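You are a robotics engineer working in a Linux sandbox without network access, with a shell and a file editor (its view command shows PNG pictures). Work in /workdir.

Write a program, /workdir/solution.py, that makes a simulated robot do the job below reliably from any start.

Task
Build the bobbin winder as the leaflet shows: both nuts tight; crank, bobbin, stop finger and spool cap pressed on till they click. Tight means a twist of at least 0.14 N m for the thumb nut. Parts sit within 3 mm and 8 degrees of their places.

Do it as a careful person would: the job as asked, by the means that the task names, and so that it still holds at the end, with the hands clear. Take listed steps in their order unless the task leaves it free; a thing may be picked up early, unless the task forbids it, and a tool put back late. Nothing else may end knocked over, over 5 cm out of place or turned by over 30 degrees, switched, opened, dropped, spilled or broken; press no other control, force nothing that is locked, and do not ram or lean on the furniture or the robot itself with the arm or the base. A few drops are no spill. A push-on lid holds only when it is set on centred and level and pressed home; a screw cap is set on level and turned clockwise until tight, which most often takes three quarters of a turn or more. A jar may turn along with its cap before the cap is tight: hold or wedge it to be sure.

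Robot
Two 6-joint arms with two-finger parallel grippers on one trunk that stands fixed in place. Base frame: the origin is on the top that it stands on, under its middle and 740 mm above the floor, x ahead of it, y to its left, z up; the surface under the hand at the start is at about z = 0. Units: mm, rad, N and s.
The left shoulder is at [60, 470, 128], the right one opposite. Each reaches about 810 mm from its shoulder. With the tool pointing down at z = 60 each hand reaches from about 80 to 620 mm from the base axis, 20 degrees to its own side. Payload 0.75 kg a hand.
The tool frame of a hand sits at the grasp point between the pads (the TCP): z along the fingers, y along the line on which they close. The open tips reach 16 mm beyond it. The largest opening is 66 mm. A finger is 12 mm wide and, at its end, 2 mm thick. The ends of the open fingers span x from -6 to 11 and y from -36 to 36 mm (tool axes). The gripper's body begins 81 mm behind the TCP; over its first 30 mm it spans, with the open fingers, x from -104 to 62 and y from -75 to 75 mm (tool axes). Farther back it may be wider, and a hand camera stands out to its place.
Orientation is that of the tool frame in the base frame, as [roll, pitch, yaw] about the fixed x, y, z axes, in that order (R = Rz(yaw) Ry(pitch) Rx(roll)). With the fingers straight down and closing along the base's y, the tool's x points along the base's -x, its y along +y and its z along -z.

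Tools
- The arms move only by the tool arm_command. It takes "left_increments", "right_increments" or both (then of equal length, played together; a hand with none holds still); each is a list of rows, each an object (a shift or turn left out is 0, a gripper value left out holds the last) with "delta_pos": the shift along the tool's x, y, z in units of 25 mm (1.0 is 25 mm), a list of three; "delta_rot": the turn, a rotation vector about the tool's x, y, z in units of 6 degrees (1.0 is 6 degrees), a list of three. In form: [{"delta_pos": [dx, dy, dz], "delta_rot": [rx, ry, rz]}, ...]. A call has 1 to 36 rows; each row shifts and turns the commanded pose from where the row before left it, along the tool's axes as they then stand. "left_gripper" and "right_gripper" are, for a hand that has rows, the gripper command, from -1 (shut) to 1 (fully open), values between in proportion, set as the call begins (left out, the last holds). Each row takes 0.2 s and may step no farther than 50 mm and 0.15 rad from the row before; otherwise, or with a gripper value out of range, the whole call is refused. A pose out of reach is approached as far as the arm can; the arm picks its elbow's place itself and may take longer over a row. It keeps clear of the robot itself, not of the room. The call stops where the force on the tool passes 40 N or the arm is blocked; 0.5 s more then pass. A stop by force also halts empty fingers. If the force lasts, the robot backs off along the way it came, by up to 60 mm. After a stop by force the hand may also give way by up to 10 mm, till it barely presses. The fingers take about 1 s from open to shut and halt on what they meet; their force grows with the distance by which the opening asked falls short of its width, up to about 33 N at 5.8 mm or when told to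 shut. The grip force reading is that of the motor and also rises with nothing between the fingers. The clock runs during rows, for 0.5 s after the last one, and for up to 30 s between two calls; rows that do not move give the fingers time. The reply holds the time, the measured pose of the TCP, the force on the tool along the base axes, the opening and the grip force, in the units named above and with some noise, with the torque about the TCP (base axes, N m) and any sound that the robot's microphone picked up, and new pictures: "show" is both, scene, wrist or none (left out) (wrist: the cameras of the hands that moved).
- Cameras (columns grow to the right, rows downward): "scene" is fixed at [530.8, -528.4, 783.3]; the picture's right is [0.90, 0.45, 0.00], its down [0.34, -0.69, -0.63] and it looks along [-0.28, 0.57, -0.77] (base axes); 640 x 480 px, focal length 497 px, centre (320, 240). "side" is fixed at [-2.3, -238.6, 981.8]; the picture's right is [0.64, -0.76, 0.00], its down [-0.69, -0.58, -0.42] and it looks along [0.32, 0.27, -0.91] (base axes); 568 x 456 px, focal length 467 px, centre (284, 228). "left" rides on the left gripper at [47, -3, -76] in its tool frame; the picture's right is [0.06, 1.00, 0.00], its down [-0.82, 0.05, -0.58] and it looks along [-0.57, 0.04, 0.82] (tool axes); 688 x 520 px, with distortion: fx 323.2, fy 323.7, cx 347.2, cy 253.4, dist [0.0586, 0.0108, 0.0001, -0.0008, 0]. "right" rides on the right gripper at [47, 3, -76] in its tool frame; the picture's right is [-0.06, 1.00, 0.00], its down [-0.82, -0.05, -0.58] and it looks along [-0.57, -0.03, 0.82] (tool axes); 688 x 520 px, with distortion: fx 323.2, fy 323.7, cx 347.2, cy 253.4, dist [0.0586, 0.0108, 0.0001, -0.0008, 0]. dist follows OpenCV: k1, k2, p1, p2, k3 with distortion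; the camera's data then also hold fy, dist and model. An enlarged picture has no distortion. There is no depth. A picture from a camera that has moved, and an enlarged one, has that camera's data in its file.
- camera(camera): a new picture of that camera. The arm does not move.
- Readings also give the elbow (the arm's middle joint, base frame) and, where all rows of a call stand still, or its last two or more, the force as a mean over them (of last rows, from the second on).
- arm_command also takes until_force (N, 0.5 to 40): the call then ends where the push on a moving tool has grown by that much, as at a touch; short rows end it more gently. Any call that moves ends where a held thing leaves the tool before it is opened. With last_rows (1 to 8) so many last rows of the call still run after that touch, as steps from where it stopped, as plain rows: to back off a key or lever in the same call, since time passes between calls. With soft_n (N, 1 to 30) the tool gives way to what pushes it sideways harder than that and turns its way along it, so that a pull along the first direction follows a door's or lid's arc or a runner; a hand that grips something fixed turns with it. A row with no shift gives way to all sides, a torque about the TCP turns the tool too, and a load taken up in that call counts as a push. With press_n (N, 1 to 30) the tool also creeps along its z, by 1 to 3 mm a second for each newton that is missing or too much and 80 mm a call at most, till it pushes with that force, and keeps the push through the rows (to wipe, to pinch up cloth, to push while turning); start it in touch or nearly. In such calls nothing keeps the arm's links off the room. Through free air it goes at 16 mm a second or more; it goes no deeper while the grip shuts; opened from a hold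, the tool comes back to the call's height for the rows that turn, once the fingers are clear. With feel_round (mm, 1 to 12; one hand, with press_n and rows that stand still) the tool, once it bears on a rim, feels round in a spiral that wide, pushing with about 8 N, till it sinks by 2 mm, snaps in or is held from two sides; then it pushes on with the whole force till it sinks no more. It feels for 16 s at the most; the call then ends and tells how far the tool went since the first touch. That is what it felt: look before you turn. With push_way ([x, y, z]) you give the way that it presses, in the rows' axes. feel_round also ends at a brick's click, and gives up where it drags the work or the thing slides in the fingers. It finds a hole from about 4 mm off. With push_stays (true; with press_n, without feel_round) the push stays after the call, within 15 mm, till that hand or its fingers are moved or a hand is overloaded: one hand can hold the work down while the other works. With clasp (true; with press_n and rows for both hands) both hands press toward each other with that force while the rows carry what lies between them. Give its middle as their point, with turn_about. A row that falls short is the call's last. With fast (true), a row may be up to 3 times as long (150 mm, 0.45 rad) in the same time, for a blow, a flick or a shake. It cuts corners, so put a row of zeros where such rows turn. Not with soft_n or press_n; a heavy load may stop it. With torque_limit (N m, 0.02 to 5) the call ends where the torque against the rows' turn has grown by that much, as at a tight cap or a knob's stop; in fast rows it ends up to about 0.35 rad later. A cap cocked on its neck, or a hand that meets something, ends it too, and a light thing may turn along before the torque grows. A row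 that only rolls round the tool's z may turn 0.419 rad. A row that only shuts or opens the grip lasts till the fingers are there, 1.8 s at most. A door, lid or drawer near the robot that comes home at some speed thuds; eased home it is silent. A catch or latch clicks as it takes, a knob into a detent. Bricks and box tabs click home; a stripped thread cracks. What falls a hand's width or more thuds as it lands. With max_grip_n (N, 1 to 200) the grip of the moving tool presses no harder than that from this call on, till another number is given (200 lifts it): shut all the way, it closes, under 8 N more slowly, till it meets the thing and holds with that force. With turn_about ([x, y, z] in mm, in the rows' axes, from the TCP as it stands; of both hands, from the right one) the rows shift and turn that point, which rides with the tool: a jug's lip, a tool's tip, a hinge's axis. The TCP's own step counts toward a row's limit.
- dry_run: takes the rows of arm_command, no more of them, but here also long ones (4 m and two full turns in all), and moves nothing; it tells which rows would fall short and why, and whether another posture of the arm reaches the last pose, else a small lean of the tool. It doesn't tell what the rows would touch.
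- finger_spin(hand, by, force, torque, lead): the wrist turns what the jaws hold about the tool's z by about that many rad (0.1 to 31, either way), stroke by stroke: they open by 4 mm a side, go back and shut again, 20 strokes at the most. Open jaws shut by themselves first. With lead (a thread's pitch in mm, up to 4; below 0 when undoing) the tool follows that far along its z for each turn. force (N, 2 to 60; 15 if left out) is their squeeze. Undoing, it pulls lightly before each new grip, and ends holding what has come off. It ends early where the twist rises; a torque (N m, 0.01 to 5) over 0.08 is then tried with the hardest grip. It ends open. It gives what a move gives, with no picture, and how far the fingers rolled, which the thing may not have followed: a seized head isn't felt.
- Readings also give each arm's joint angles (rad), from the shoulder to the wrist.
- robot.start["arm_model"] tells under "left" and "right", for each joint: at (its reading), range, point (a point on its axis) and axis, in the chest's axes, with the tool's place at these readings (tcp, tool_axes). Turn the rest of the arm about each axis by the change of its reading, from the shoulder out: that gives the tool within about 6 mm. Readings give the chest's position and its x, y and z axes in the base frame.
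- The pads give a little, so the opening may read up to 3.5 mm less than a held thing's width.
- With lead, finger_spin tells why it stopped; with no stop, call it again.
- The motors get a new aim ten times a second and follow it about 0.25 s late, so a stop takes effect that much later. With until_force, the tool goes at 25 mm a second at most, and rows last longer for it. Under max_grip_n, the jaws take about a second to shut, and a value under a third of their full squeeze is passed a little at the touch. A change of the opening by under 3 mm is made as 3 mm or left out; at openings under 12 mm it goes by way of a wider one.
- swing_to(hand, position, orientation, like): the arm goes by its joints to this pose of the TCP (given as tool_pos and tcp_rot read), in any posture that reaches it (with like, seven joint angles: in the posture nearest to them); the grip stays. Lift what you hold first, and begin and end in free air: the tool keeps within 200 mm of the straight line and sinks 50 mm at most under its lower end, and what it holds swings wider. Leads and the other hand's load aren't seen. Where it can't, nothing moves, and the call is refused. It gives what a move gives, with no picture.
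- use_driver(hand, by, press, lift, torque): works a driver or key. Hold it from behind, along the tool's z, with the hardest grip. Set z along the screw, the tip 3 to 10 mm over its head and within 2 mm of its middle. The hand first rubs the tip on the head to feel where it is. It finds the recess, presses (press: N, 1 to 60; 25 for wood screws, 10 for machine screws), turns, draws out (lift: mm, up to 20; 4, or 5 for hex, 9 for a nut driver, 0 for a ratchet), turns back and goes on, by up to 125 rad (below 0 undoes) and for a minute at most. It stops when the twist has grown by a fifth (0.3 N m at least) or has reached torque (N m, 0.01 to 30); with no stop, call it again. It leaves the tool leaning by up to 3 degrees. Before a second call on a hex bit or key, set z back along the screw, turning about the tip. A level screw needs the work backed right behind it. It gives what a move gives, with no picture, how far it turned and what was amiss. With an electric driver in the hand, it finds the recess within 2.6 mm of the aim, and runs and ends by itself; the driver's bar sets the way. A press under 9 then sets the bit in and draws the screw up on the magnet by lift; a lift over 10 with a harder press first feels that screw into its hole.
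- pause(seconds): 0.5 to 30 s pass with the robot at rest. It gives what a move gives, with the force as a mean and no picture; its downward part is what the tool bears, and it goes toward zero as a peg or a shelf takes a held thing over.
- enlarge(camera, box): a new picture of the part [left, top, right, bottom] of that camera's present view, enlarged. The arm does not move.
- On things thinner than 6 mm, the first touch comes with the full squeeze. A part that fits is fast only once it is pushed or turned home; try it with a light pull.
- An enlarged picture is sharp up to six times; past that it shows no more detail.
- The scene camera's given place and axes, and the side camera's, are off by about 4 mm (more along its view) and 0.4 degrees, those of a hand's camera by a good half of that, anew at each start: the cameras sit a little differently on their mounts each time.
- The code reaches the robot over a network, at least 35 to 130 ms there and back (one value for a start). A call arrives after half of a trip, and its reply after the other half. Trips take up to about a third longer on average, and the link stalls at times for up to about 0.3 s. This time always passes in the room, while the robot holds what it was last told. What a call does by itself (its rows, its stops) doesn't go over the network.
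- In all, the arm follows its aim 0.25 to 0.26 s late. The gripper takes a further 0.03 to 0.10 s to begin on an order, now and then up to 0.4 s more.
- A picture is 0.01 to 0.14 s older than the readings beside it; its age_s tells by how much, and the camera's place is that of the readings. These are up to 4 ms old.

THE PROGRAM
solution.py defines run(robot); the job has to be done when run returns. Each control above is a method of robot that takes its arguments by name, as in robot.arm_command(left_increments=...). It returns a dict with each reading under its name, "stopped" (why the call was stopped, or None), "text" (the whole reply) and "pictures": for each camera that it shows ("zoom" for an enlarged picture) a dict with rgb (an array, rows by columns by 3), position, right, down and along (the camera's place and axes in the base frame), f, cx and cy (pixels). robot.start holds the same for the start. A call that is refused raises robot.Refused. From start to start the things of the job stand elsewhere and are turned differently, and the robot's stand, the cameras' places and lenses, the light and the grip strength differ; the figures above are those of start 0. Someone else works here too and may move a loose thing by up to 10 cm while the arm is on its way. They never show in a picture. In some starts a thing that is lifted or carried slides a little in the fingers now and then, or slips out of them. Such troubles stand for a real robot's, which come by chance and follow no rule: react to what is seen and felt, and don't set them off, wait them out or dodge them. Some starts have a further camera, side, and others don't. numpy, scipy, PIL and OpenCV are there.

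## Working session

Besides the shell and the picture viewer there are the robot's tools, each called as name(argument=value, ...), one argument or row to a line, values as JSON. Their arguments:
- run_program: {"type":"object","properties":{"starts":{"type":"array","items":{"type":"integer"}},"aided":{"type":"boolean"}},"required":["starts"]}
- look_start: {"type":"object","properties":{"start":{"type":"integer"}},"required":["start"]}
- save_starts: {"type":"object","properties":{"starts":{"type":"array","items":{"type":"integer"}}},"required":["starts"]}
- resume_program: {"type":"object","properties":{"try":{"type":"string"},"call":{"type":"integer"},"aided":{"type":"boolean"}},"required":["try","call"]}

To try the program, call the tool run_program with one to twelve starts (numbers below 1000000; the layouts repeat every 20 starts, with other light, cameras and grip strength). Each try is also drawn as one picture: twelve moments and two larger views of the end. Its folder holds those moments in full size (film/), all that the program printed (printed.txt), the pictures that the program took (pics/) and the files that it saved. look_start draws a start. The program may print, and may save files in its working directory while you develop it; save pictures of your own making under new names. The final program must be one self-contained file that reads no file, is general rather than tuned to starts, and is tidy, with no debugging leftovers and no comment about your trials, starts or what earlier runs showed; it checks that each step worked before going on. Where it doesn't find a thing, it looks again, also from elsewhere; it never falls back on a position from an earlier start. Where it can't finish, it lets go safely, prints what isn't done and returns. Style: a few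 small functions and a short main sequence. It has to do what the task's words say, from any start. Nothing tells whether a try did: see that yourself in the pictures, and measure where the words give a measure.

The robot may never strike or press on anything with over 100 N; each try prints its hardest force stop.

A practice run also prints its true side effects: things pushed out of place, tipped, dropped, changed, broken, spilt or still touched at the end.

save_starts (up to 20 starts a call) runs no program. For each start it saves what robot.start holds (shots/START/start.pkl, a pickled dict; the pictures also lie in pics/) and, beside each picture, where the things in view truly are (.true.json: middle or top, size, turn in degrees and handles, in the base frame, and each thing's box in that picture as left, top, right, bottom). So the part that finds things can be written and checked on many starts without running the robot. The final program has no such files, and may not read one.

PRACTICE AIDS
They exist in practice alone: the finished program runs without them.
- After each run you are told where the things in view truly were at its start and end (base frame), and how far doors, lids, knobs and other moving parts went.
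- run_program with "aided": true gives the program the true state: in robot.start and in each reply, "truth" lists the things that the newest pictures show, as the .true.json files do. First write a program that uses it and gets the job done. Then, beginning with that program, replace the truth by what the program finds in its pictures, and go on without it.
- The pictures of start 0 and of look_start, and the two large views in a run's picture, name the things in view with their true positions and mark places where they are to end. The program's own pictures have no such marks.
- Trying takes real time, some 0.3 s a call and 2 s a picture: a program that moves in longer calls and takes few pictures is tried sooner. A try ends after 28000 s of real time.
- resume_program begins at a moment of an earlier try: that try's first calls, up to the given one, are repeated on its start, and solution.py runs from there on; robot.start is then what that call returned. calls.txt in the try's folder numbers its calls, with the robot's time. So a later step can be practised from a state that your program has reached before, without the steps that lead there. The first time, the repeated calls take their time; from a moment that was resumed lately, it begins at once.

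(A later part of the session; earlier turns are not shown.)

```bash
cd /workdir; cat src/50_arm.py src/55_bench.py src/60_calib.py
```

```text
# ------------------------------------------------------------------ the arms

JOINTS = [0, 1, 3, 4, 5, 6]
STIFFNESS = np.array([43, 265, 227, 10, 37, 10])  # of the joints, in proportion
DOWN = np.diag([-1.0, 1.0, -1.0])
TIP = np.array([2.7, 0.0, 16.2])
# A finger's corners with the hand shut: near and far at the tip, far and near at the root, and
# outside at the tip.
FINGER = np.array([(7.4, 0, 16.3), (-2, -0.1, 16.1), (-18.3, 4.6, -29), (15.6, 19.1, -21.9),
                   (7.9, 3.1, 15.1)])


class Trouble(Exception):
    """A step did not work, and may be tried again."""


class Failure(Exception):
    """The job cannot be finished."""


def hand_at(tip, yaw, lean=0.0, roll=0.0):
    """The hand's pose with its fingertips at a point. At yaw 0 its camera looks along x; a
    positive lean points the fingers back, a positive roll to the left."""
    turn = Rotation.from_euler("ZXY", (yaw, roll, lean)).as_matrix()
    return pose(tip, turn @ DOWN) @ pose(-TIP)


def fingers(width):
    return [(FINGER + (0, width / 2, 0)) * (1, side, 1) for side in (1, -1)]


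def row(T, step):
    """The row of a command that nudges the hand on from T."""
    shift, turn = step.reshape(2, 3) @ T[:3, :3]
    return {"delta_pos": (shift / 25).tolist(), "delta_rot": (turn / np.radians(6)).tolist()}


class Arm:
    """One arm. q holds its true joint angles, aim the angles that the robot was last told, and
    root the step from where the robot reckons the arm to stand to where it does."""

    def __init__(self, robot, side):
        start, model = robot.start, robot.start["arm_model"][side]
        chest = pose(start["chest position"], np.transpose(start["chest axes"]))
        self.robot, self.side, self.sign = robot, side, 1 if side == "left" else -1
        self.zero, self.limits = np.array(model["at"])[JOINTS], np.array(model["range"])[JOINTS]
        self.points = apply(chest, model["point"])[JOINTS]
        self.axes = unit(np.array(model["axis"])[JOINTS] @ chest[:3, :3].T)
        tool_axes = Rotation.from_matrix(np.transpose(model["tool_axes"])).as_matrix()
        self.tool = chest @ pose(model["tcp"], tool_axes)
        self.shoulder, self.spin = self.points[1], np.sign(self.axes[5] @ self.tool[:3, 2])
        self.offsets, self.trim, self.read = np.zeros(6), np.zeros((2, 6)), self.zero
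        self.root, self.clicked, self.adrift = np.eye(4), False, False
        self.note(start)
        self.aim = self.read
        view = View(start["pictures"][side])
        self.given_mount = inv(self.hand) @ view.T
        self.mount = self.find_mount(view)

    def chain(self, q):
        """The hand's pose at these angles, and its step for each joint's turn."""
        T, points, axes = self.root, [], []
        for point, axis, angle in zip(self.points, self.axes, q - self.zero):
            points.append(apply(T, point))
            axes.append(T[:3, :3] @ axis)
            turn = cv2.Rodrigues(axis * angle)[0]
            T = T @ pose(point - turn @ point, turn)
        T = T @ self.tool
        return T, np.c_[np.cross(axes, T[:3, 3] - points), axes].T

    def solve(self, T, q):
        """The angles near q that bring the hand to T, or as near as they can."""
        lever = np.array([1, 1, 1, 200, 200, 200])
        for _ in range(25):
            now, slope = self.chain(q)
            miss, slope = gap(T, now) * lever, slope * lever[:, None]
            if np.abs(miss).max() < 0.01:
                break
            step = np.linalg.solve(slope.T @ slope + 4 * np.eye(6), slope.T @ miss)
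            q = q + step * min(1, 0.4 / np.abs(step).max())
        return q

    def posture(self, T):
        """The elbow-up angles for a pose, or None where it is out of easy reach."""
        was, out = self.tool[:2, 3] - self.shoulder[:2], apply(T, (0, 0, -200))[:2] - self.shoulder[:2]
        swing = wrap(np.arctan2(out[1], out[0]) - np.arctan2(was[1], was[0])) * self.axes[0, 2]
        q = np.array([wrap(self.zero[0] + swing), 0.2, 1.3, 0, 1.6, 0])
        q[5] = wrap(yaw_of(T) - yaw_of(self.chain(q)[0])) * self.axes[5, 2]
        q = self.solve(T, q)
        q[5] = wrap(q[5])
        free = np.minimum(q - self.limits[:, 0], self.limits[:, 1] - q).min() > 0.1
        easy = q[1] > -0.6 and q[2] > 0.3 and q[4] > 0.3 and abs(q[3]) < 1.5
        return q if free and easy and norm(gap(T, self.chain(q)[0])) < 0.1 else None

    @property
    def q(self):
        return self.read + self.offsets

    @property
    def hand(self):
        return self.chain(self.q)[0]

    @property
    def tips(self):
        return apply(self.hand, TIP)

    @property
    def parked(self):
        return self.hand[1, 3] * self.sign > 350 and self.hand[2, 3] > 150

    def note(self, reply):
        """Takes in the readings of a reply."""
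        self.reply, self.width = reply, reply[f"{self.side}_width"]
        self.force = np.array(reply[f"{self.side}_ft_force"])
        self.twist = reply[f"{self.side}_ft_torque"][2]
        self.clicked |= any(sound in reply.get("text", "") for sound in ("snap", "click"))
        turn = Rotation.from_euler("xyz", reply[f"{self.side}_tcp_rot"]).as_matrix()
        self.read = self.solve(self.root @ pose(reply[f"{self.side}_tool_pos"], turn),
                               np.array(reply[f"{self.side}_joint angles"])[JOINTS])
        if "out of reach" in reply.get("text", ""):
            self.aim, self.adrift = self.read - self.lag(self.q, 0), True
            log('   SHORT', self.robot.n, [l for l in reply['text'].split('\n') if 'out of reach' in l])  #dev
        if reply.get("stopped"):
            self.aim = self.read

    def sync(self):
        """Tells the robot afresh, in free air, where the hand is to be."""
        aim = self.read - self.lag(self.q, 0)
        T = inv(self.root) @ self.chain(aim)[0]
        self.note(self.robot.swing_to(
            hand=self.side, position=T[:3, 3].tolist(), like=np.insert(aim, 2, 0).tolist(),
            orientation=Rotation.from_matrix(T[:3, :3]).as_euler("xyz").tolist()))
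        self.aim, self.adrift = aim, False

    def lag(self, q, way):
        """How far friction and weight keep each joint from its aim as it moves up or down."""
        reach = norm(apply(self.chain(q)[0], (0, 0, -100))[:2] - self.shoulder[:2])
        rising, falling = self.trim + 1e-3 * np.array([[-3, 2, -2, -3.5, -3, -3.5],
                                                       [3, 0.08 * reach, 12, 3.5, 4, 3.5]])
        return (rising + falling) / 2 + way * (rising - falling) / 2

    def follow(self, path, free=True, **options):
        """Drives the joints along a path, each led by its lag. Long free moves teach the lag."""
        aims, last, way, run = [], self.q, np.zeros(6), np.zeros(6)
        for q in path:
            step = np.where(np.abs(q - last) > 1e-3, q - last, 0)
            run = np.where(step * way < 0, 0, run) + np.abs(step)
            way, last = np.where(step, np.sign(step), way), last + step
            for to in [q] if aims else [self.q, q]:
                aims.append(np.where(way, to - self.offsets - self.lag(to, way), self.aim))
        self.send(aims, **options)
        if free and self.adrift:
            self.sync()
        elif free:
            miss = np.clip(self.q - path[-1], -0.01, 0.01) * (run > 0.015)
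            self.trim += miss * (0.25 + 0.15 * np.array([way, -way]))

    def rest(self, **options):
        """Eases the shoulder and the elbow, so that the hand stays where it is."""
        eased = self.read - self.lag(self.q, 0)
        self.send([np.r_[self.aim[0], eased[1:3], self.aim[3:]]], **options)

    def hover(self, T, point, height, tolerance):
        """Comes to rest at a height from which the shoulder alone brings a point of the hand to
        its place at T. The joints stick and slip, so each is run up anew till it stops right."""
        q = self.solve(T, self.q)
        arc = np.eye(6)[1] / self.chain(q)[1][2, 1]
        self.follow([q + arc * (height + above) for above in (8, 8, 5, 2, 0)])
        self.rest()
        runs, tried = np.array([0.011, 0, 0, 0, 0.024, 0.014]), np.zeros(6, bool)
        for _ in range(12):
            hand, slope = self.chain(self.q)
            slope[:3] += np.cross(slope[3:].T, hand[:3, :3] @ point).T
            slope = slope[[0, 1, 2, 5]] * [[1], [1], [1], [50]] * [1, 1, 0, 0, 1, 1]
            miss = np.r_[apply(T, point) - apply(hand, point), 50 * gap(T, hand)[5]]
            step = np.linalg.solve(slope.T @ slope + np.diag([400, 400, 1, 1, 900, 100]), slope.T @ miss)
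            step *= min(1, 0.03 / max(np.abs(step).max(), 1e-9))
            off = (norm(slope * step, axis=0) > tolerance) & (runs > 0)
            VERBOSE and log('      hover z %.1f' % (hand[2, 3] - T[2, 3]), (norm(slope, axis=0) * step)[[0, 4, 5]])  #dev
            if not off.any():
                return
            aim = np.where(tried, self.aim + 0.6 * step, self.read + step - self.lag(self.q, 1))
            aim, tried = np.where(off, aim, self.aim), tried | off
            self.send([aim - share * runs * off for share in (1, 1, 0.5, 0.2, 0)])

    def sink(self, z, slack=0.8, firmest=5):
        """Lowers the hand by the shoulder alone to a height, and tells whether it got there.
        Where something holds it up, its aim goes at most firmest mm beyond it."""
        arc = np.eye(6)[1] / self.chain(self.q)[1][2, 1]
        beyond = 0
        while self.hand[2, 3] > z + slack and beyond < firmest:
            was = self.hand[2, 3]
            step = min(was - z + beyond, firmest + 3 - 1.5 * min(beyond, 2))
            start = np.where(arc, self.read - self.lag(self.q, 1), self.aim)
            self.send([start - arc * step * share for share in (0.2, 0.5, 0.8, 1, 1)])
            beyond = max(step - (was - self.hand[2, 3]), beyond + 0.5 * (was - self.hand[2, 3] < 0.5))
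            VERBOSE and log('      sink left %.1f beyond %.1f' % (self.hand[2, 3] - z, beyond), self.force)  #dev
        return self.hand[2, 3] <= z + slack

    def press(self, force):
        """Pushes straight down, ever harder, till it hears a click or pushes with that force."""
        slope = self.chain(self.q)[1]
        rise = slope[2] + np.cross(slope[3:].T, self.tips - self.hand[:3, 3])[:, 2]
        way = rise / STIFFNESS / (rise @ (rise / STIFFNESS))
        for _ in range(10):
            step = np.clip((force - self.force[2]) / 3.5, 1.5, 9)
            self.send([self.aim - way * step * share for share in (0.3, 0.6, 1, 1, 1)], may_stop=True)
            log('      press z %.1f' % apply(self.hand, TIP)[2], self.force, (self.read - self.aim) * 1e3, self.width)  #dev
            if self.clicked or self.reply["stopped"] or self.force[2] > force:
                return

    def send(self, aims, may_stop=False, **options):
        """Sends the aims as rows, in as many calls as they need."""
        rows, last = [], self.chain(self.aim)[0]
        for T in (self.chain(aim)[0] for aim in aims):
            step = gap(T, last)
            count = int(max(norm(step[:3]) / 48, norm(step[3:]) / 0.145)) + 1
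            for _ in range(count):
                rows.append(row(last, step / count))
                last = nudged(last, step / count)
        self.aim = aims[-1]
        for first in range(0, len(rows), 36):
            self.note(self.robot.arm_command(
                **{f"{self.side}_increments": rows[first:first + 36]}, **options))
            if self.reply["stopped"] and not may_stop:
                raise Trouble(self.reply["stopped"])

    def admits(self, T):
        """Whether the robot lets the hand come to T, and a little nearer to its own shoulder."""
        inward = (self.shoulder - T[:3, 3]) * (1, 1, 0)
        if norm(inward) > 260:
            return True
        q = self.solve(pose(6 * unit(inward)) @ T, self.posture(T)) - self.offsets
        poses = [self.chain(self.aim + share * (q - self.aim))[0] for share in np.linspace(0, 1, 5)]
        rows = [row(a, gap(b, a)) for a, b in zip(poses, poses[1:])]
        return "body" not in self.robot.dry_run(**{f"{self.side}_increments": rows})["text"]

    def line(self, q, T, pace=30):
        """Angles that take the hand from q straight to T."""
        start, end = self.chain(q)[0], self.posture(T)
        if end is None:
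            raise Trouble("out of reach")
        count = int(max(norm(T[:3, 3] - start[:3, 3]) / pace, np.abs(end - q).max() / 0.12)) + 1
        path = [q]
        for share in np.arange(1, count + 1) / count:
            turn = self.chain(q + share * (end - q))[0][:3, :3]
            path.append(self.solve(pose(start[:3, 3] + share * (T - start)[:3, 3], turn), path[-1]))
        return path[1:]

    def go(self, *poses, pace=30, **options):
        path = [self.q]
        for T in poses:
            path += self.line(path[-1], T, pace)
        self.follow(path[1:], **options)

    def rise(self, height, pace=6):
        """Lifts the hand straight up, as far as the arm allows."""
        path = [self.q]
        for share in np.linspace(0, 1, int(abs(height) / pace) + 2)[1:]:
            q = self.solve(lifted(self.hand, share * height), path[-1])
            path.append(q if q[1] > -0.9 and q[2] > 0.15 else path[-1])
        self.follow(path[1:], free=False)

    def grip(self, width, force=200):
        self.send([self.aim], max_grip_n=force, **{f"{self.side}_gripper": width / 33 - 1})

    @property
    def wrist(self):
        """How far the wrist is turned clockwise, as the hand sees it."""
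        return self.spin * self.q[5]

    def roll(self, angle, pace=0.4, **options):
        """Turns the wrist alone, and tells whether it was stopped."""
        count = int(abs(angle) / pace) + 1
        rows = [{"delta_rot": [0, 0, angle / count / np.radians(6)]}] * count
        self.aim = self.aim + np.eye(6)[5] * self.spin * angle
        self.note(self.robot.arm_command(**{f"{self.side}_increments": rows}, **options))
        return bool(self.reply["stopped"])

    def find_mount(self, view):
        """The camera's true pose in the hand, from where it sees the fingers."""
        view.T = self.given_mount
        rows = np.vstack([segment(corners[a], corners[b], 1.5)[1:-1]
                          for corners in fingers(self.width) for a, b in ((0, 1), (1, 2), (4, 3))])
        fit = fit_edges([view], lambda _, T: moved(T, rows), np.eye(4), leeway(4, 0.2),
                        (4, 3, 2, 1, 0.5, 0.3), view.eye)
        return inv(fit.T) @ view.T

    def view(self, picture):
        """A picture of this hand's camera, blind where the fingers are."""
        view, blind = View(picture), np.zeros(picture["rgb"].shape[:2], np.uint8)
        self.read = self.solve(self.root @ view.T @ inv(self.given_mount), self.read)
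        view.T = self.mount
        for (near, far, far_root, root, outer), side in zip(fingers(self.width), (60, -60)):
            corners = [far, near, outer, root, root + (1, side, 0), far_root + (0, side, -25),
                       1.45 * far_root - 0.45 * far]
            rim = np.linspace(corners, np.roll(corners, -1, 0), 6, axis=1).reshape(-1, 3)
            cv2.fillPoly(blind, [view.pixels(rim).round().astype(np.int32)], 1)
        view.blind = cv2.dilate(blind, np.ones((int(view.f[0] / 130) * 2 + 3,) * 2)) > 0
        view.T = self.hand @ self.mount
        return view

    def look(self):
        self.rest(show="wrist")
        return self.view(self.reply["pictures"][self.side])

    def zoom(self, view, points):
        """An enlarged picture of the part of a wide view that holds these points."""
        pixels = np.clip(view.pixels(points), 0, view.size)
        low, high = pixels.min(0), pixels.max(0)
        size = view.size * np.clip(((high - low + 24) / view.size).max(), 1 / 6, 0.9)
        corner = np.clip((low + high - size) / 2, 0, view.size - size)
        box = np.r_[corner, corner + size].astype(int).tolist()
        return self.view(self.robot.enlarge(camera=self.side, box=box)["pictures"]["zoom"])

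    def viewpoint(self, target, distance, *turn):
        """The pose from which the camera has a point in the clear upper part of its picture."""
        T = hand_at((0, 0, 0), *turn)
        return pose(target - apply(T @ self.mount, distance * unit(np.array([0, -0.45, 1])))) @ T

# ------------------------------------------------------------------ keeping clear of things

FIXTURES = [Solid([(51, 0), (51, 48), (47, 48), (47, 65), (34, 65), (34, 85)]), block(0, 0, 28, 28, 0, 105),
            *(Solid([(28, 0), (28, z + 20)], 24 - 0.3 * z) for z in range(100, 520, 20)),
            *(Solid([(108, 0), (108, 22), (72, 22), (72, 90), (45, 90), (45, 500)], 60, y)
              for y in (470, -470))]
LEAFLET = [block(89 + z / 4, 0, 89 - z / 4, 212, 0, z + 14) for z in range(0, 266, 14)]
# Layers of the gripper's body: back, front, half width, place along the tool, points across.
BODY = [(42, 68, 14, -64, 4), (-28, 40, 75, -78, 12), (-28, 40, 75, -108, 3), (-110, -28, 26, -95, 10),
        (-110, 38, 26, -138, 3), (-38, 38, 38, -180, 2), (-38, 38, 38, -230, 2)]
CELL, GRID_FROM, GRID_SIZE = 2, np.array([-300, -800]), (600, 800)


def hand_cloud(width):
    """Points on the fingers and on the underside of the gripper's body."""
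    z = np.r_[16:-22:-3, -22:-81:-8]
    far, near, inner, outer = (np.interp(-z, (-16, 22, 48), ends) for ends in
                               ((-2, -16, -30), (8, 16, 33), (0, 4, 5), (3, 19, 26)))
    finger = np.vstack([np.c_[x, y + width / 2, z] for x in np.linspace(far, near, 4) for y in (inner, outer)])
    body = [(x, y, z) for back, front, half, z, count in BODY
            for x in np.linspace(back, front, count) for y in np.linspace(-half, half, 2 * count)]
    return np.vstack([finger, finger * (1, -1, 1), body])


class Relief:
    """How high things stand on the table, each widened by a margin."""

    def __init__(self, things, margin):
        patches = []
        for shape, T in things:
            for solid in shape:
                for span in zip(solid.profile, solid.profile[1:]):
                    points = apply(T, cloud([solid._replace(profile=span)], 4 + 30 * (solid.hx > 30)))
                    cells = ((points[:, 1::-1] - GRID_FROM[::-1]) / CELL).round().astype(np.int32)
                    patches.append((points[:, 2].max(), cv2.convexHull(cells)))
        grid = np.zeros(GRID_SIZE, np.float32)
        for top, hull in sorted(patches, key=lambda patch: patch[0]):
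            cv2.fillConvexPoly(grid, hull, float(top))
        size = 2 * int(margin / CELL) + 1
        self.grid = cv2.dilate(grid, cv2.getStructuringElement(cv2.MORPH_ELLIPSE, (size, size)))

    def depth(self, points):
        """How far the points would have to rise to be clear."""
        cells = np.clip(((points[:, :2] - GRID_FROM) / CELL).round(), 0, np.subtract(GRID_SIZE, 1))
        return (self.grid[tuple(cells.astype(int).T)] - points[:, 2]).max()


def within_reach(arm, T):
    """T, shifted toward or away from the shoulder where the arm could not get there."""
    wrist = apply(T, (0, 0, -200)) - arm.shoulder
    out = norm(wrist[:2])
    limits = min(0.95 * wrist[2], 260), np.sqrt(max(598 ** 2 - wrist[2] ** 2, 0))
    return pose(np.r_[wrist[:2] * (np.clip(out, *limits) / out - 1), 0]) @ T


def route(arm, stops, relief, points, headroom):
    """Poses along straight lines through the stops, raised over what stands in the way."""
    path = [arm.q]
    for T in stops:
        path += arm.line(path[-1], T, 12)
    poses = [arm.chain(q)[0] for q in path]
    level = np.array([T[2, 3] for T in poses])
    need = level + [max(relief.depth(apply(T, points)) + headroom, 0) for T in poses]
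    need = np.where(need > level, need, 0)
    need = np.maximum(level, np.maximum(need, np.maximum(np.r_[need[1:], 0], np.r_[0, need[:-1]])))
    need = np.minimum(np.maximum.accumulate(need), np.maximum.accumulate(need[::-1])[::-1])
    return path, [pose((0, 0, rise)) @ T for T, rise in zip(poses, need - level)], need.max()


def best_route(arm, T, things, points):
    """The lowest route to T, straight or by the middle of the arm's side, with all the margin it can have."""
    vias = [pose((250, 230 * arm.sign, 76), turn[:3, :3]) for turn in (arm.hand, T)]
    vias = [via for via in vias if arm.posture(via) is not None]
    for margin in (12, 6, 0):
        relief = Relief(things, margin)
        ways = [route(arm, [T], relief, points, 14)]
        if ways[0][2] > max(T[2, 3], arm.hand[2, 3], 190) + 10:
            ways += [route(arm, [via, T], relief, points, 14) for via in vias]
        seeds, poses, top = min(ways, key=lambda way: way[2])
        if top < max(T[2, 3] + 50, arm.hand[2, 3] + 50, 300):
            return seeds, poses
    raise Trouble("no way there")


def travel(arm, T, things, load=np.zeros((0, 3)), **options):
    """Takes the hand to T, over or round the things. load holds points in the hand's frame."""
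    seeds, poses = best_route(arm, T, things, np.vstack([hand_cloud(arm.width), load]))
    poses = [arm.hand] + [within_reach(arm, raised) for raised in poses] + [T]
    seeds = [seeds[0]] + seeds + [seeds[-1]]
    steps = [gap(b, a) for a, b in zip(poses, poses[1:])]
    clock = np.r_[0, np.cumsum([max(norm(s[:3]) / 25, norm(s[3:]) / 0.12, 1e-6) for s in steps])]
    path = []
    for tick in np.linspace(0, clock[-1], int(clock[-1]) + 2)[1:]:
        k = min(np.searchsorted(clock, tick), len(steps)) - 1
        share = (tick - clock[k]) / (clock[k + 1] - clock[k])
        path.append(arm.solve(nudged(poses[k], share * steps[k]), seeds[k]))
    arm.follow(path, **options)

# ------------------------------------------------------------------ learning the arms' errors

# Of the six joints' readings, and of the place and tilt of the arm's foot.
LIKELY_ERRORS = np.array([0.025, 0.012, 0.015, 0.06, 0.035, 0.04, 5, 3, 0.7, 0.003, 0.003])


def tints(view):
    """The picture's colours as shares of the table's colour."""
    rgb = cv2.GaussianBlur(view.rgb, (0, 0), 0.8)
    some = rgb[::4, ::4][~view.blind[::4, ::4]]
    light = some.sum(1)
    return rgb / np.median(some[light > 0.75 * np.percentile(light, 70)], axis=0)


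def spot_base(view):
    """A first pose of the base from its green patch, or None."""
    r, g, b = np.moveaxis(tints(view), -1, 0)
    green = ((g > 1.2 * r + 0.01) & (g > 0.92 * b) & (g < 0.8) & ~view.blind).astype(np.uint8)
    patches = [view.on_level(c[:, 0], 14)[:, :2].astype(np.float32)
               for c in cv2.findContours(green, cv2.RETR_EXTERNAL, cv2.CHAIN_APPROX_NONE)[0]]
    patches = [p for p in patches if 60 < p[:, 0].mean() < 460 and abs(p[:, 1].mean()) < 300]
    patch = max(patches, key=cv2.contourArea, default=None)
    if patch is None or cv2.contourArea(patch) < 4000:
        return None
    centre, size, angle = cv2.minAreaRect(patch)
    return upright(*centre, 0, (np.radians(angle) + np.pi / 2 * (size[0] < size[1])) % np.pi - np.pi / 2)


def bare_base(view, T):
    return view.edges(BASE, T, 1)


def fit_base(view, guesses, scales, edges=bare_base):
    """The best fit of the base to a view whose camera may be far off."""
    fits = []
    for T in guesses:
        T = fit_edges([view], lambda v, T: v.edges(BASE[:1], T, 2), T, leeway(10, 4), scales, view.eye).T
        fits.append(fit_edges([view], edges, T, leeway(5, 2), (2, 1.5, 1, 0.5, 0.3), view.eye))
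    return max(fits, key=lambda fit: fit.share)


def reconcile(arms, sights, base):
    """Sets the arms' errors so that all sights agree on one base, and gives its pose."""
    def placed(p):
        for arm, errors in zip(arms, p[3:].reshape(2, -1) * LIKELY_ERRORS):
            arm.offsets = errors[:6]
            arm.root = nudged(np.eye(4), np.r_[errors[6:], 0], arm.shoulder)
        return upright(p[0], p[1], 0, p[2])

    def misses(p):
        T = placed(p)
        return np.concatenate([p[3:]] + [weight @ gap(arm.chain(read + arm.offsets)[0] @ arm.mount, T @ seen)
                                         for arm, read, seen, weight in sights])

    start = np.r_[base[:2, 3], yaw_of(base), np.zeros(2 * len(LIKELY_ERRORS))]
    return placed(least_squares(misses, start, x_scale="jac", loss="soft_l1", f_scale=2).x)


def sight_of(arm, view, fit):
    """What a view of the base tells about the arm. The view is then in the base's frame."""
    view.T, spread = inv(fit.T) @ view.T, fit.spread + leeway(0.5, 0.1) ** 2
    SIGHTS.append((arm.side, arm.read, view.T, fit.spread, fit.share, arm.mount))  #dev
    return arm, arm.read, view.T, np.linalg.cholesky(np.linalg.inv(spread)).T


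def find_leaflet(views):
    """The pose of the leaflet behind the base, and how well its border matches there."""
    corners = np.array([(133, -210, 266), (0, -210, 0), (0, 210, 0), (133, 210, 266)], float)
    border = np.vstack([segment(a, b, 6) for a, b in zip(corners, corners[1:])])

    def edges(view, T):
        rows = moved(T, border)
        return rows[view.sees(rows[:, :3])]

    guesses = [upright(x, y, 0, yaw) for x in (230, 260, 290) for y in range(-90, 91, 30)
               for yaw in np.linspace(-0.1, 0.1, 11)]
    return best_match(views, edges, guesses, 15, 3)


UNKNOWN = [(FIXTURES + [block(250, 0, 400, 700, 0, 95)], np.eye(4))]


def park(arm, things=UNKNOWN):
    arm.sync()
    travel(arm, hand_at((300, 380 * arm.sign, 170), 0), things)


def first_sight(arm, edges=bare_base, least=0.68):
    """Looks for the base from high above till its whole shape fits."""
    spots = [(250, 0), (150, 0), (350, 0), (250, 120 * arm.sign)] * 3
    target, yaw = spots.pop(0), 0.0
    for _ in range(10):
        arm.go(arm.viewpoint(np.r_[target, 16], 340, yaw, 0.1, -0.4 * arm.sign))
        view = arm.look()
        guess = spot_base(view)
        if guess is not None:
            fit = fit_base(view, [guess, guess @ upright(0, 0, 0, np.pi)], (6, 4, 3), edges)
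            if fit.share > least:
                return view, fit
        if guess is None or norm(guess[:2, 3] - target) < 15:
            target = spots.pop(0)
        else:
            target, yaw = guess[:2, 3], yaw_of(guess)
    raise Failure("the base was not found")


def calibrate(arms):
    """Finds the base and the leaflet, and by looking from several postures the arms' errors."""
    sights, leaflets = [], []
    for arm in arms:
        view, fit = first_sight(arm)
        sights.append(sight_of(arm, view, fit))
        views, base = [view], reconcile(arms, sights, fit.T)
        for distance, yaw, lean, roll in ((210, 0, -0.1, 0.1), (230, 0.9, -0.45, 0), (290, 1.6, -0.55, 0),
                                          (220, 1.2, 0, 0), (220, -0.5, -0.1, 0.3), (200, 0.2, 0.1, 0)):
            T = arm.viewpoint(apply(base, (0, 0, 16)), distance, -yaw * arm.sign, lean, -roll * arm.sign)
            if arm.posture(T) is not None:
                arm.go(T)
                view = arm.look()
                fit = fit_base(view, [base], (4, 3))
                if fit.share > 0.68:
                    sights.append(sight_of(arm, view, fit))
                    views.append(view)
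                    base = reconcile(arms, sights, base)
        leaflets.append(find_leaflet(views))
        park(arm)
    return base, base @ max(leaflets, key=lambda found: found[1])[0]
```

```bash
cd /workdir; cat src/70_plan.py src/75_find.py
```

```text
# ------------------------------------------------------------------ choosing arm, grasp and goal

# The grasp is the hand's pose in the part's frame. The goal is the part's pose: in the base's
# frame if it is the seat, else at a free place on the table.
Plan = namedtuple("Plan", "arm grasp goal seated")
Hold = namedtuple("Hold", "point width yaws")
ALL_WAYS = np.arange(24) * np.pi / 12
RAISING = -0.75, 0.75  # the leans with which a part can be both taken lying and put upright


def opening(width):
    return width + 11


def holds(part):
    """The ways in which the fingers can pinch a part as it now lies, the best first."""
    usual = Hold((0, 0, part.pinch), part.width, ALONG if part.lying else part.yaws or ALL_WAYS)
    if part.shape is STOP:
        return [usual, Hold((8.35, 0, part.pinch), 30.7, ACROSS)][part.lying:]
    return [Hold((33.1, 0, 19), 14.2, ACROSS) if part.shape is CRANK and part.lying else usual]


def grasps(part, leans):
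    """Grasps that lean so far from the part's axis, none deeper than the table allows."""
    found = []
    for grasp in (hand_at(part.hold.point, yaw, lean) for lean in leans for yaw in part.hold.yaws):
        hand = part.T @ grasp
        space = (apply(hand, FINGER[:2])[:, 2].min() - 0.3) / max(-hand[2, 2], 0.3)
        found.append(grasp @ pose((1.0 * (part.shape is NUT), 0, min(5 - 2 * part.lying, space))))
    return found


def cheapest(options):
    """The pair of cost and option with the least cost; the option is None if none is possible."""
    cost, option = min(options, key=lambda pair: pair[0], default=(np.inf, None))
    return cost, option if cost < np.inf else None


class Room:
    """Tells how easily an arm can have its hand at a pose on a part. After setbacks it judges
    with some caprice, so that other ways get their turn."""

    def __init__(self, bench, part):
        self.reliefs = [Relief(bench.things(part), margin) for margin in (0, 4, 10)]
        self.points = hand_cloud(opening(part.hold.width))
        self.caprice, self.dice = min(0.6 * part.setbacks, 2.4), np.random.default_rng(part.setbacks)

    def cost(self, arm, T, rise=45):
        depths = [relief.depth(apply(T, self.points)) - 2 for relief in self.reliefs]
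        q = arm.posture(T) if depths[0] < 0 else None
        if q is None or arm.posture(lifted(T, rise)) is None:
            return np.inf
        awkward = 0.1 * abs(q[5]) + abs(q[3]) + 3 * max(0.8 - q[2], 0) + 3 * max(-0.4 - q[1], 0)
        return awkward + 3 * (depths[1] > 0) + 0.7 * (depths[2] > 0) + self.caprice * self.dice.random()

    def takes(self, arm, T, grasps):
        """The costs and grasps with which the arm can take a part at T, the easiest first."""
        options = sorted(((self.cost(arm, T @ grasp), grasp) for grasp in grasps), key=lambda pair: pair[0])
        return ((cost, grasp) for cost, grasp in options if cost < np.inf and arm.admits(T @ grasp))

    def take(self, arm, T, grasps):
        return next(self.takes(arm, T, grasps), (np.inf, None))

    def put(self, arm, grasp, goals, rise=45):
        return cheapest((self.cost(arm, goal @ grasp, rise), goal) for goal in goals)


def direct_plan(bench, part, room):
    """The best way to take a part straight to its seat, and its cost."""
    best = np.inf, None
    yaws = ALONG if part.shape is GUIDE else [0] if part.yaws else ALL_WAYS
    seats = [bench.base @ part.seat @ upright(0, 0, 0, yaw) for yaw in yaws]
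    for lean in RAISING if part.lying else [0] if part.shape is NUT else [0, -0.15, 0.15, -0.3, 0.3]:
        for arm in bench.arms if best[0] > 8 * abs(lean) + 0.5 else []:
            for cost, grasp in islice(room.takes(arm, part.T, grasps(part, [lean])), 2 if part.yaws else 1):
                more, goal = room.put(arm, grasp, seats, part.lead + 30)
                if goal is not None:
                    plan = Plan(arm, grasp, inv(bench.base) @ goal, True)
                    best = cheapest([best, (cost + more + 8 * abs(lean), plan)])
    return best


def free_places(bench, part, arm):
    """Clear places on the table in easy reach of this arm and of the one nearest to the part's seat."""
    seat = (bench.base @ part.seat)[:3, 3]
    shoulder = min((other.shoulder for other in bench.arms), key=lambda point: norm(point - seat))
    relief = Relief(bench.things(part), norm(part.points[:, :2], axis=1).max() + 20)
    places = [np.array([x, y, 0.0]) for x in range(60, 440, 20) for y in range(-400, 401, 20)]
    places = [p for p in places if relief.depth(p[None]) <= 0
              and all(260 < norm((p - point)[:2]) < 550 for point in (shoulder, arm.shoulder))]
    return sorted(places, key=lambda p: norm(p - part.T[:3, 3]) + norm(p - seat) + 0.7 * norm(p - shoulder))


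def standing_plan(bench, part, arm, grasp, room, raising=None):
    """A way to stand the part on a free place, or to lay it there ready for one of the raising grasps."""
    attitude = np.eye(4) if raising is None else pose(-part.T[:3, 3] * (1, 1, 0)) @ part.T
    for place in free_places(bench, part, arm)[:150:3]:
        goals = [pose(place, yaw * UP) @ attitude for yaw in ALL_WAYS[::2]]
        if raising is not None:
            goals = [goal for goal in goals if room.take(arm, goal, raising)[0] < 1]
        cost, goal = room.put(arm, grasp, goals)
        if cost < 2.5:
            return Plan(arm, grasp, goal, False)
    return None


def staged_plan(bench, part, room):
    """A way to stand the part on a better place, or else to lay it down ready for raising."""
    raising = grasps(part, RAISING)
    if part.lying:
        groups = [raising] * part.stands_alone + [grasps(part, (-1.57, 1.57)), grasps(part, (-1.25, 1.25, -1.9, 1.9))]
    else:
        groups = [grasps(part, {-lean, lean}) for lean in (0, 0.08, 0.15, 0.3, 0.45, 0.6, 0.75)]
    for tight, group, arm in ((t, g, a) for t in (2.5, 6) for g in groups for a in bench.arms):
        cost, grasp = room.take(arm, part.T, group)
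        stands = not part.lying or group is raising
        plan = cost < tight and standing_plan(bench, part, arm, grasp, room, None if stands else raising)
        if plan:
            return plan
    return None


def choose_plan(bench, part):
    """Straight to the seat where that is easy, else by way of a free place."""
    part.T = lifted(part.T, max(-apply(part.T, part.points)[:, 2].min(), 0))
    for rank, hold in enumerate(holds(part)):
        part.hold = hold
        room = Room(bench, part)
        indirect = rank or part.lying and part.stands_alone
        cost, plan = (np.inf, None) if indirect else direct_plan(bench, part, room)
        if plan is None or cost > 4 and not (part.rest or part.lying or part.moves):
            plan = staged_plan(bench, part, room) or plan
        if plan:
            return plan
    raise Failure(f"the {part.name} is out of reach")

# ------------------------------------------------------------------ finding the parts

Suspect = namedtuple("Suspect", "thing shape attitude")
TABLE = np.stack(np.meshgrid(np.arange(-70, 580, CELL), np.arange(-600, 600, CELL), 0.0), -1)[:, :, 0]
# Fingertips, yaw and lean of the left hand for views that cover its half of the table.
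SURVEY = [((300, 510, 220), 0), ((260, 210, 260), 0.8), ((100, 110, 260), 0), ((260, 110, 260), 1.57),
          ((260, 160, 260), 0)]
# The roll and pitch with which parts lie on their sides.
SIDES = [(CRANK, [(1.54, 0.08), (-1.54, 0.08)]), (STOP, [(1.57, 0.17), (-1.57, 0.17)]),
         (SPINDLE, [(0, 1.57), (0, 1.77)]), *((shape, [(0, 1.57)]) for shape in (BOBBIN, GUIDE, PIN, SPOOL))]


def attitudes(part):
    """The ways in which a part may rest on the table. Only the crank lies unless it has fallen."""
    turns = [(0, 0)] * part.stands_alone
    if part.shape is CRANK or part.last is not None:
        turns += next((sides for shape, sides in SIDES if shape is part.shape), [])
    turns = [Rotation.from_euler("xy", turn).as_matrix() for turn in turns]
    return [pose((0, 0, max(-(cloud(part.shape, 2) @ turn[2]).min(), 0)), turn) for turn in turns]


def suspects(bench):
    """All that is still to be found, in each attitude."""
    found = [Suspect(rest, rest.laden(), np.eye(4)) for rest in bench.rests if rest.T is None]
    lost = {id(part.shape): part for part in bench.parts[::-1]
            if part.T is None and not part.rest and not part.fitted}
    return found + [Suspect(part, part.shape, T) for part in lost.values() for T in attitudes(part)]


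def hidden_table(view, things, margin):
    """The cells of the table that these things hide from the camera."""
    mask = np.zeros(TABLE.shape[:2], np.uint8)
    for shape, T in things:
        for solid in shape:
            sight = apply(T, cloud([solid], 12)) - view.eye
            flat = view.eye[:2] + sight[:, :2] * view.eye[2] / np.maximum(-sight[:, 2:], 40)
            cells = ((flat - TABLE[0, 0, :2]) / CELL).round().astype(np.int32)
            cv2.fillConvexPoly(mask, cv2.convexHull(cells), 1)
    return cv2.dilate(mask, np.ones((2 * int(margin / CELL) + 1,) * 2)) > 0


def patches(view, things):
    """The outlines on the table of what the picture shows besides the known things."""
    shade = cv2.GaussianBlur(np.log(view.rgb + 25), (0, 0), 1.2)
    slope = np.hypot(cv2.Sobel(shade, -1, 1, 0), cv2.Sobel(shade, -1, 0, 1)).max(2) / 8
    near = norm(TABLE - view.eye, axis=2) < min(1.6 * view.eye[2], 500)
    busy = (view.sample(slope, view.pixels(TABLE)) > 0.03) & view.sees(TABLE) & near
    busy = (busy & ~hidden_table(view, things, 7)).astype(np.uint8)
    busy = cv2.morphologyEx(busy, cv2.MORPH_CLOSE, np.ones((3, 3)))
    outlines = cv2.findContours(busy, cv2.RETR_EXTERNAL, cv2.CHAIN_APPROX_NONE)[0]
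    outlines = [TABLE[line[:, 0, 1], line[:, 0, 0], :2].astype(np.float32) for line in outlines]
    outlines = [line for line in outlines if min(cv2.minAreaRect(line)[1]) > 9]
    return sorted(outlines, key=len, reverse=True)


def paints(view):
    """The paint that each pixel shows."""
    r, g, b = np.moveaxis(np.log(tints(view) + 0.03), -1, 0)
    return np.select([r - g > 0.4, b - r > 0.4, g - b > 0.2, g < -1.1, g > 0.1],
                     [RED, BLUE, YELLOW, DARK, PLAIN | YELLOW], PLAIN)


def silhouette(view, shape, T):
    mask = np.zeros(view.blind.shape, np.uint8)
    for solid in shape:
        for span in zip(solid.profile, solid.profile[1:]):
            pixels = view.pixels(apply(T, cloud([solid._replace(profile=span)], 4)))
            cv2.fillConvexPoly(mask, cv2.convexHull(pixels.round().astype(np.int32)), 1)
    return mask


def blemish(view, painted, suspect, T):
    """How much speaks against a suspect at T: strange paint on it, its paint round it, or
    that the picture does not show it whole."""
    inside = silhouette(view, suspect.shape, T)
    rim = cv2.dilate(inside, np.ones((7, 7))) > cv2.dilate(inside, np.ones((3, 3)))
    own = suspect.thing.paints
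    strange = ((painted & own == 0) & (inside > 0)).sum() / max(inside.sum(), 1)
    spilt = ((painted & own > 0) & (painted & PLAIN == 0) & rim).sum() / max(rim.sum(), 1)
    hidden = 1 - view.sees(apply(T, cloud(suspect.shape))).mean()
    allowed = 0.02 if own & PLAIN else 0.2
    return 2 * max(strange - allowed, 0) + max(spilt - 0.1, 0) + 2 * max(hidden - 0.05, 0)


def match(view, patch, suspect):
    """The suspect's likeliest pose in a patch, and how well its edges match there."""
    points = apply(suspect.attitude, cloud(suspect.shape))
    middle, radius = cv2.minEnclosingCircle(points[:, :2].astype(np.float32))
    centre, extent = cv2.minEnclosingCircle(patch)
    if not 0.55 * radius < extent < radius + 70:
        return suspect.attitude, 0
    centre = view.on_level(view.pixels(np.r_[centre, 0]), points[:, 2].mean())[0]
    reach = abs(extent - radius) + 8
    turns = any(solid.hx for solid in suspect.shape) or abs(suspect.attitude[2, 2]) < 0.99
    step = max(reach / (12 if turns else 25), radius / 30, 1)
    yaws = np.linspace(0, 2 * np.pi, int(2.5 * radius / step) if turns else 1, False)
    start = pose((-middle[0], -middle[1], 0)) @ suspect.attitude

    def edges(view, T):
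        return view.edges(suspect.shape, T, max(radius / 25, 0.7))

    T = best_match([view], edges, [upright(*centre[:2], 0, yaw) @ start for yaw in yaws], reach, step)[0]
    pivot, found = apply(T @ inv(start), (0, 0, 0)), []
    for turn in [0, np.pi] if radius > 60 else [0]:
        guess = best_match([view], edges, [nudged(T, np.r_[0, 0, 0, 0, 0, turn], pivot)], step, step / 2)[0]
        fit = fit_edges([view], edges, guess, leeway((3, 3, 1.5), (0.5, 0.5, 5 * turns)),
                        (step, step / 2, 0.5, 0.3), pivot)
        found.append(best_match([view], edges, [fit.T], 0, 0.5))
    return max(found, key=lambda pair: pair[1])


def identify(bench, wide, painted, view, patch, least):
    """Tells which missing thing a patch shows, if any, and notes its place."""
    taken, best = Relief(bench.things(), 0), (least, None, None)
    for suspect in suspects(bench):
        T, score = match(view, patch, suspect)
        if score > best[0] and taken.depth(apply(T, cloud(suspect.shape)).mean(0)[None]) < 0:
            log('    suspect', suspect.thing.name, '%.2f %.2f' % (score, blemish(wide, painted, suspect, T)), T[:3, 3]) if VERBOSE else 0  #dev
            best = max(best, (score - blemish(wide, painted, suspect, T), suspect.thing, T), key=lambda found: found[0])
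    if best[1]:
        best[1].place(best[2])
        log('  found', best[1].name, '%.2f' % best[0], best[2][:3, 3], 'tilt %.0f' % (tilt_of(best[2]) * 57.3))  #dev


def search(bench, arm, least):
    """Looks for the missing things among what the hand's camera shows."""
    wide, tried = arm.look(), []
    rec('survey', arm.side, wide, bench.base)  #dev
    painted = paints(wide)
    while suspects(bench) and len(tried) < 20:
        fresh = [patch for patch in patches(wide, bench.things())
                 if all(norm(patch.mean(0) - place) > 6 for place in tried)]
        if not fresh:
            return
        tried.append(fresh[0].mean(0))
        corners = (fresh[0][:, None] + 12 * np.array(CORNERS)).reshape(-1, 2)
        view = arm.zoom(wide, np.c_[corners, np.zeros(len(corners))])
        rec('patch', arm.side, view, None, patch=fresh[0])  #dev
        identify(bench, wide, painted, view, fresh[0], least)


def make_way(bench, arm):
    """Gets the other arm out of this one's way, and this one's fingers clear of things."""
    for other in bench.arms:
        if other is not arm and not other.parked:
            park(other, bench.things())
    points = apply(arm.hand, np.vstack([hand_cloud(width) for width in (0, 22, 44, 66)]))
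    depth = Relief(bench.things(), 4).depth(points)
    if depth > -4:
        arm.rise(depth + 8, 10)
    arm.sync()


def look_from(bench, arm, poses, least):
    """Searches from one pose after the other for as long as something is missing. A thing is
    taken as found where it matches at least so well."""
    things = bench.things() + UNKNOWN
    relief, points = Relief(things, 12), hand_cloud(66)
    for T in poses:
        if suspects(bench) and arm.posture(T) is not None and relief.depth(apply(T, points)) < -10:
            make_way(bench, arm)
            if arm.width < 60:
                arm.grip(66)
            travel(arm, T, things)
            search(bench, arm, least)


def survey(bench):
    """Searches the whole table, if need be again from other sides and less strictly."""
    for turn, least in ((0, 0.5), (0.6, 0.41), (-0.6, 0.35)):
        for arm in bench.arms:
            poses = [hand_at((x, y * arm.sign, z - 80 * abs(turn)), (yaw + turn) * arm.sign, 0.5)
                     for (x, y, z), yaw in SURVEY]
            look_from(bench, arm, poses, least)


def look_round(bench, spot):
    """Searches round a spot on the table from several sides."""
    arm = min(bench.arms, key=lambda arm: norm(arm.shoulder - spot))
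    ways = [[arm.viewpoint(spot, 270, yaw * arm.sign, lean) for lean in (0.4, 0.1, -0.2, -0.5, 0.7)]
            for yaw in (0, -1.57, 1.57, -0.8, 0.8, -2.4)]
    ways = [[T for T in way if arm.posture(T) is not None][:1] for way in ways]
    look_from(bench, arm, sum(ways, [])[:4], 0.43)


def find(bench, part):
    """Makes sure that the part's place is known: searches where it was last, then all over."""
    if part.T is None and part.last is not None:
        look_round(bench, part.last * (1, 1, 0))
    if part.T is None:
        survey(bench)
    if part.T is None and part.rest:
        part.rest = None
        find(bench, part)
    if part.T is None:
        raise Failure(f"the {part.name} was not found")
```

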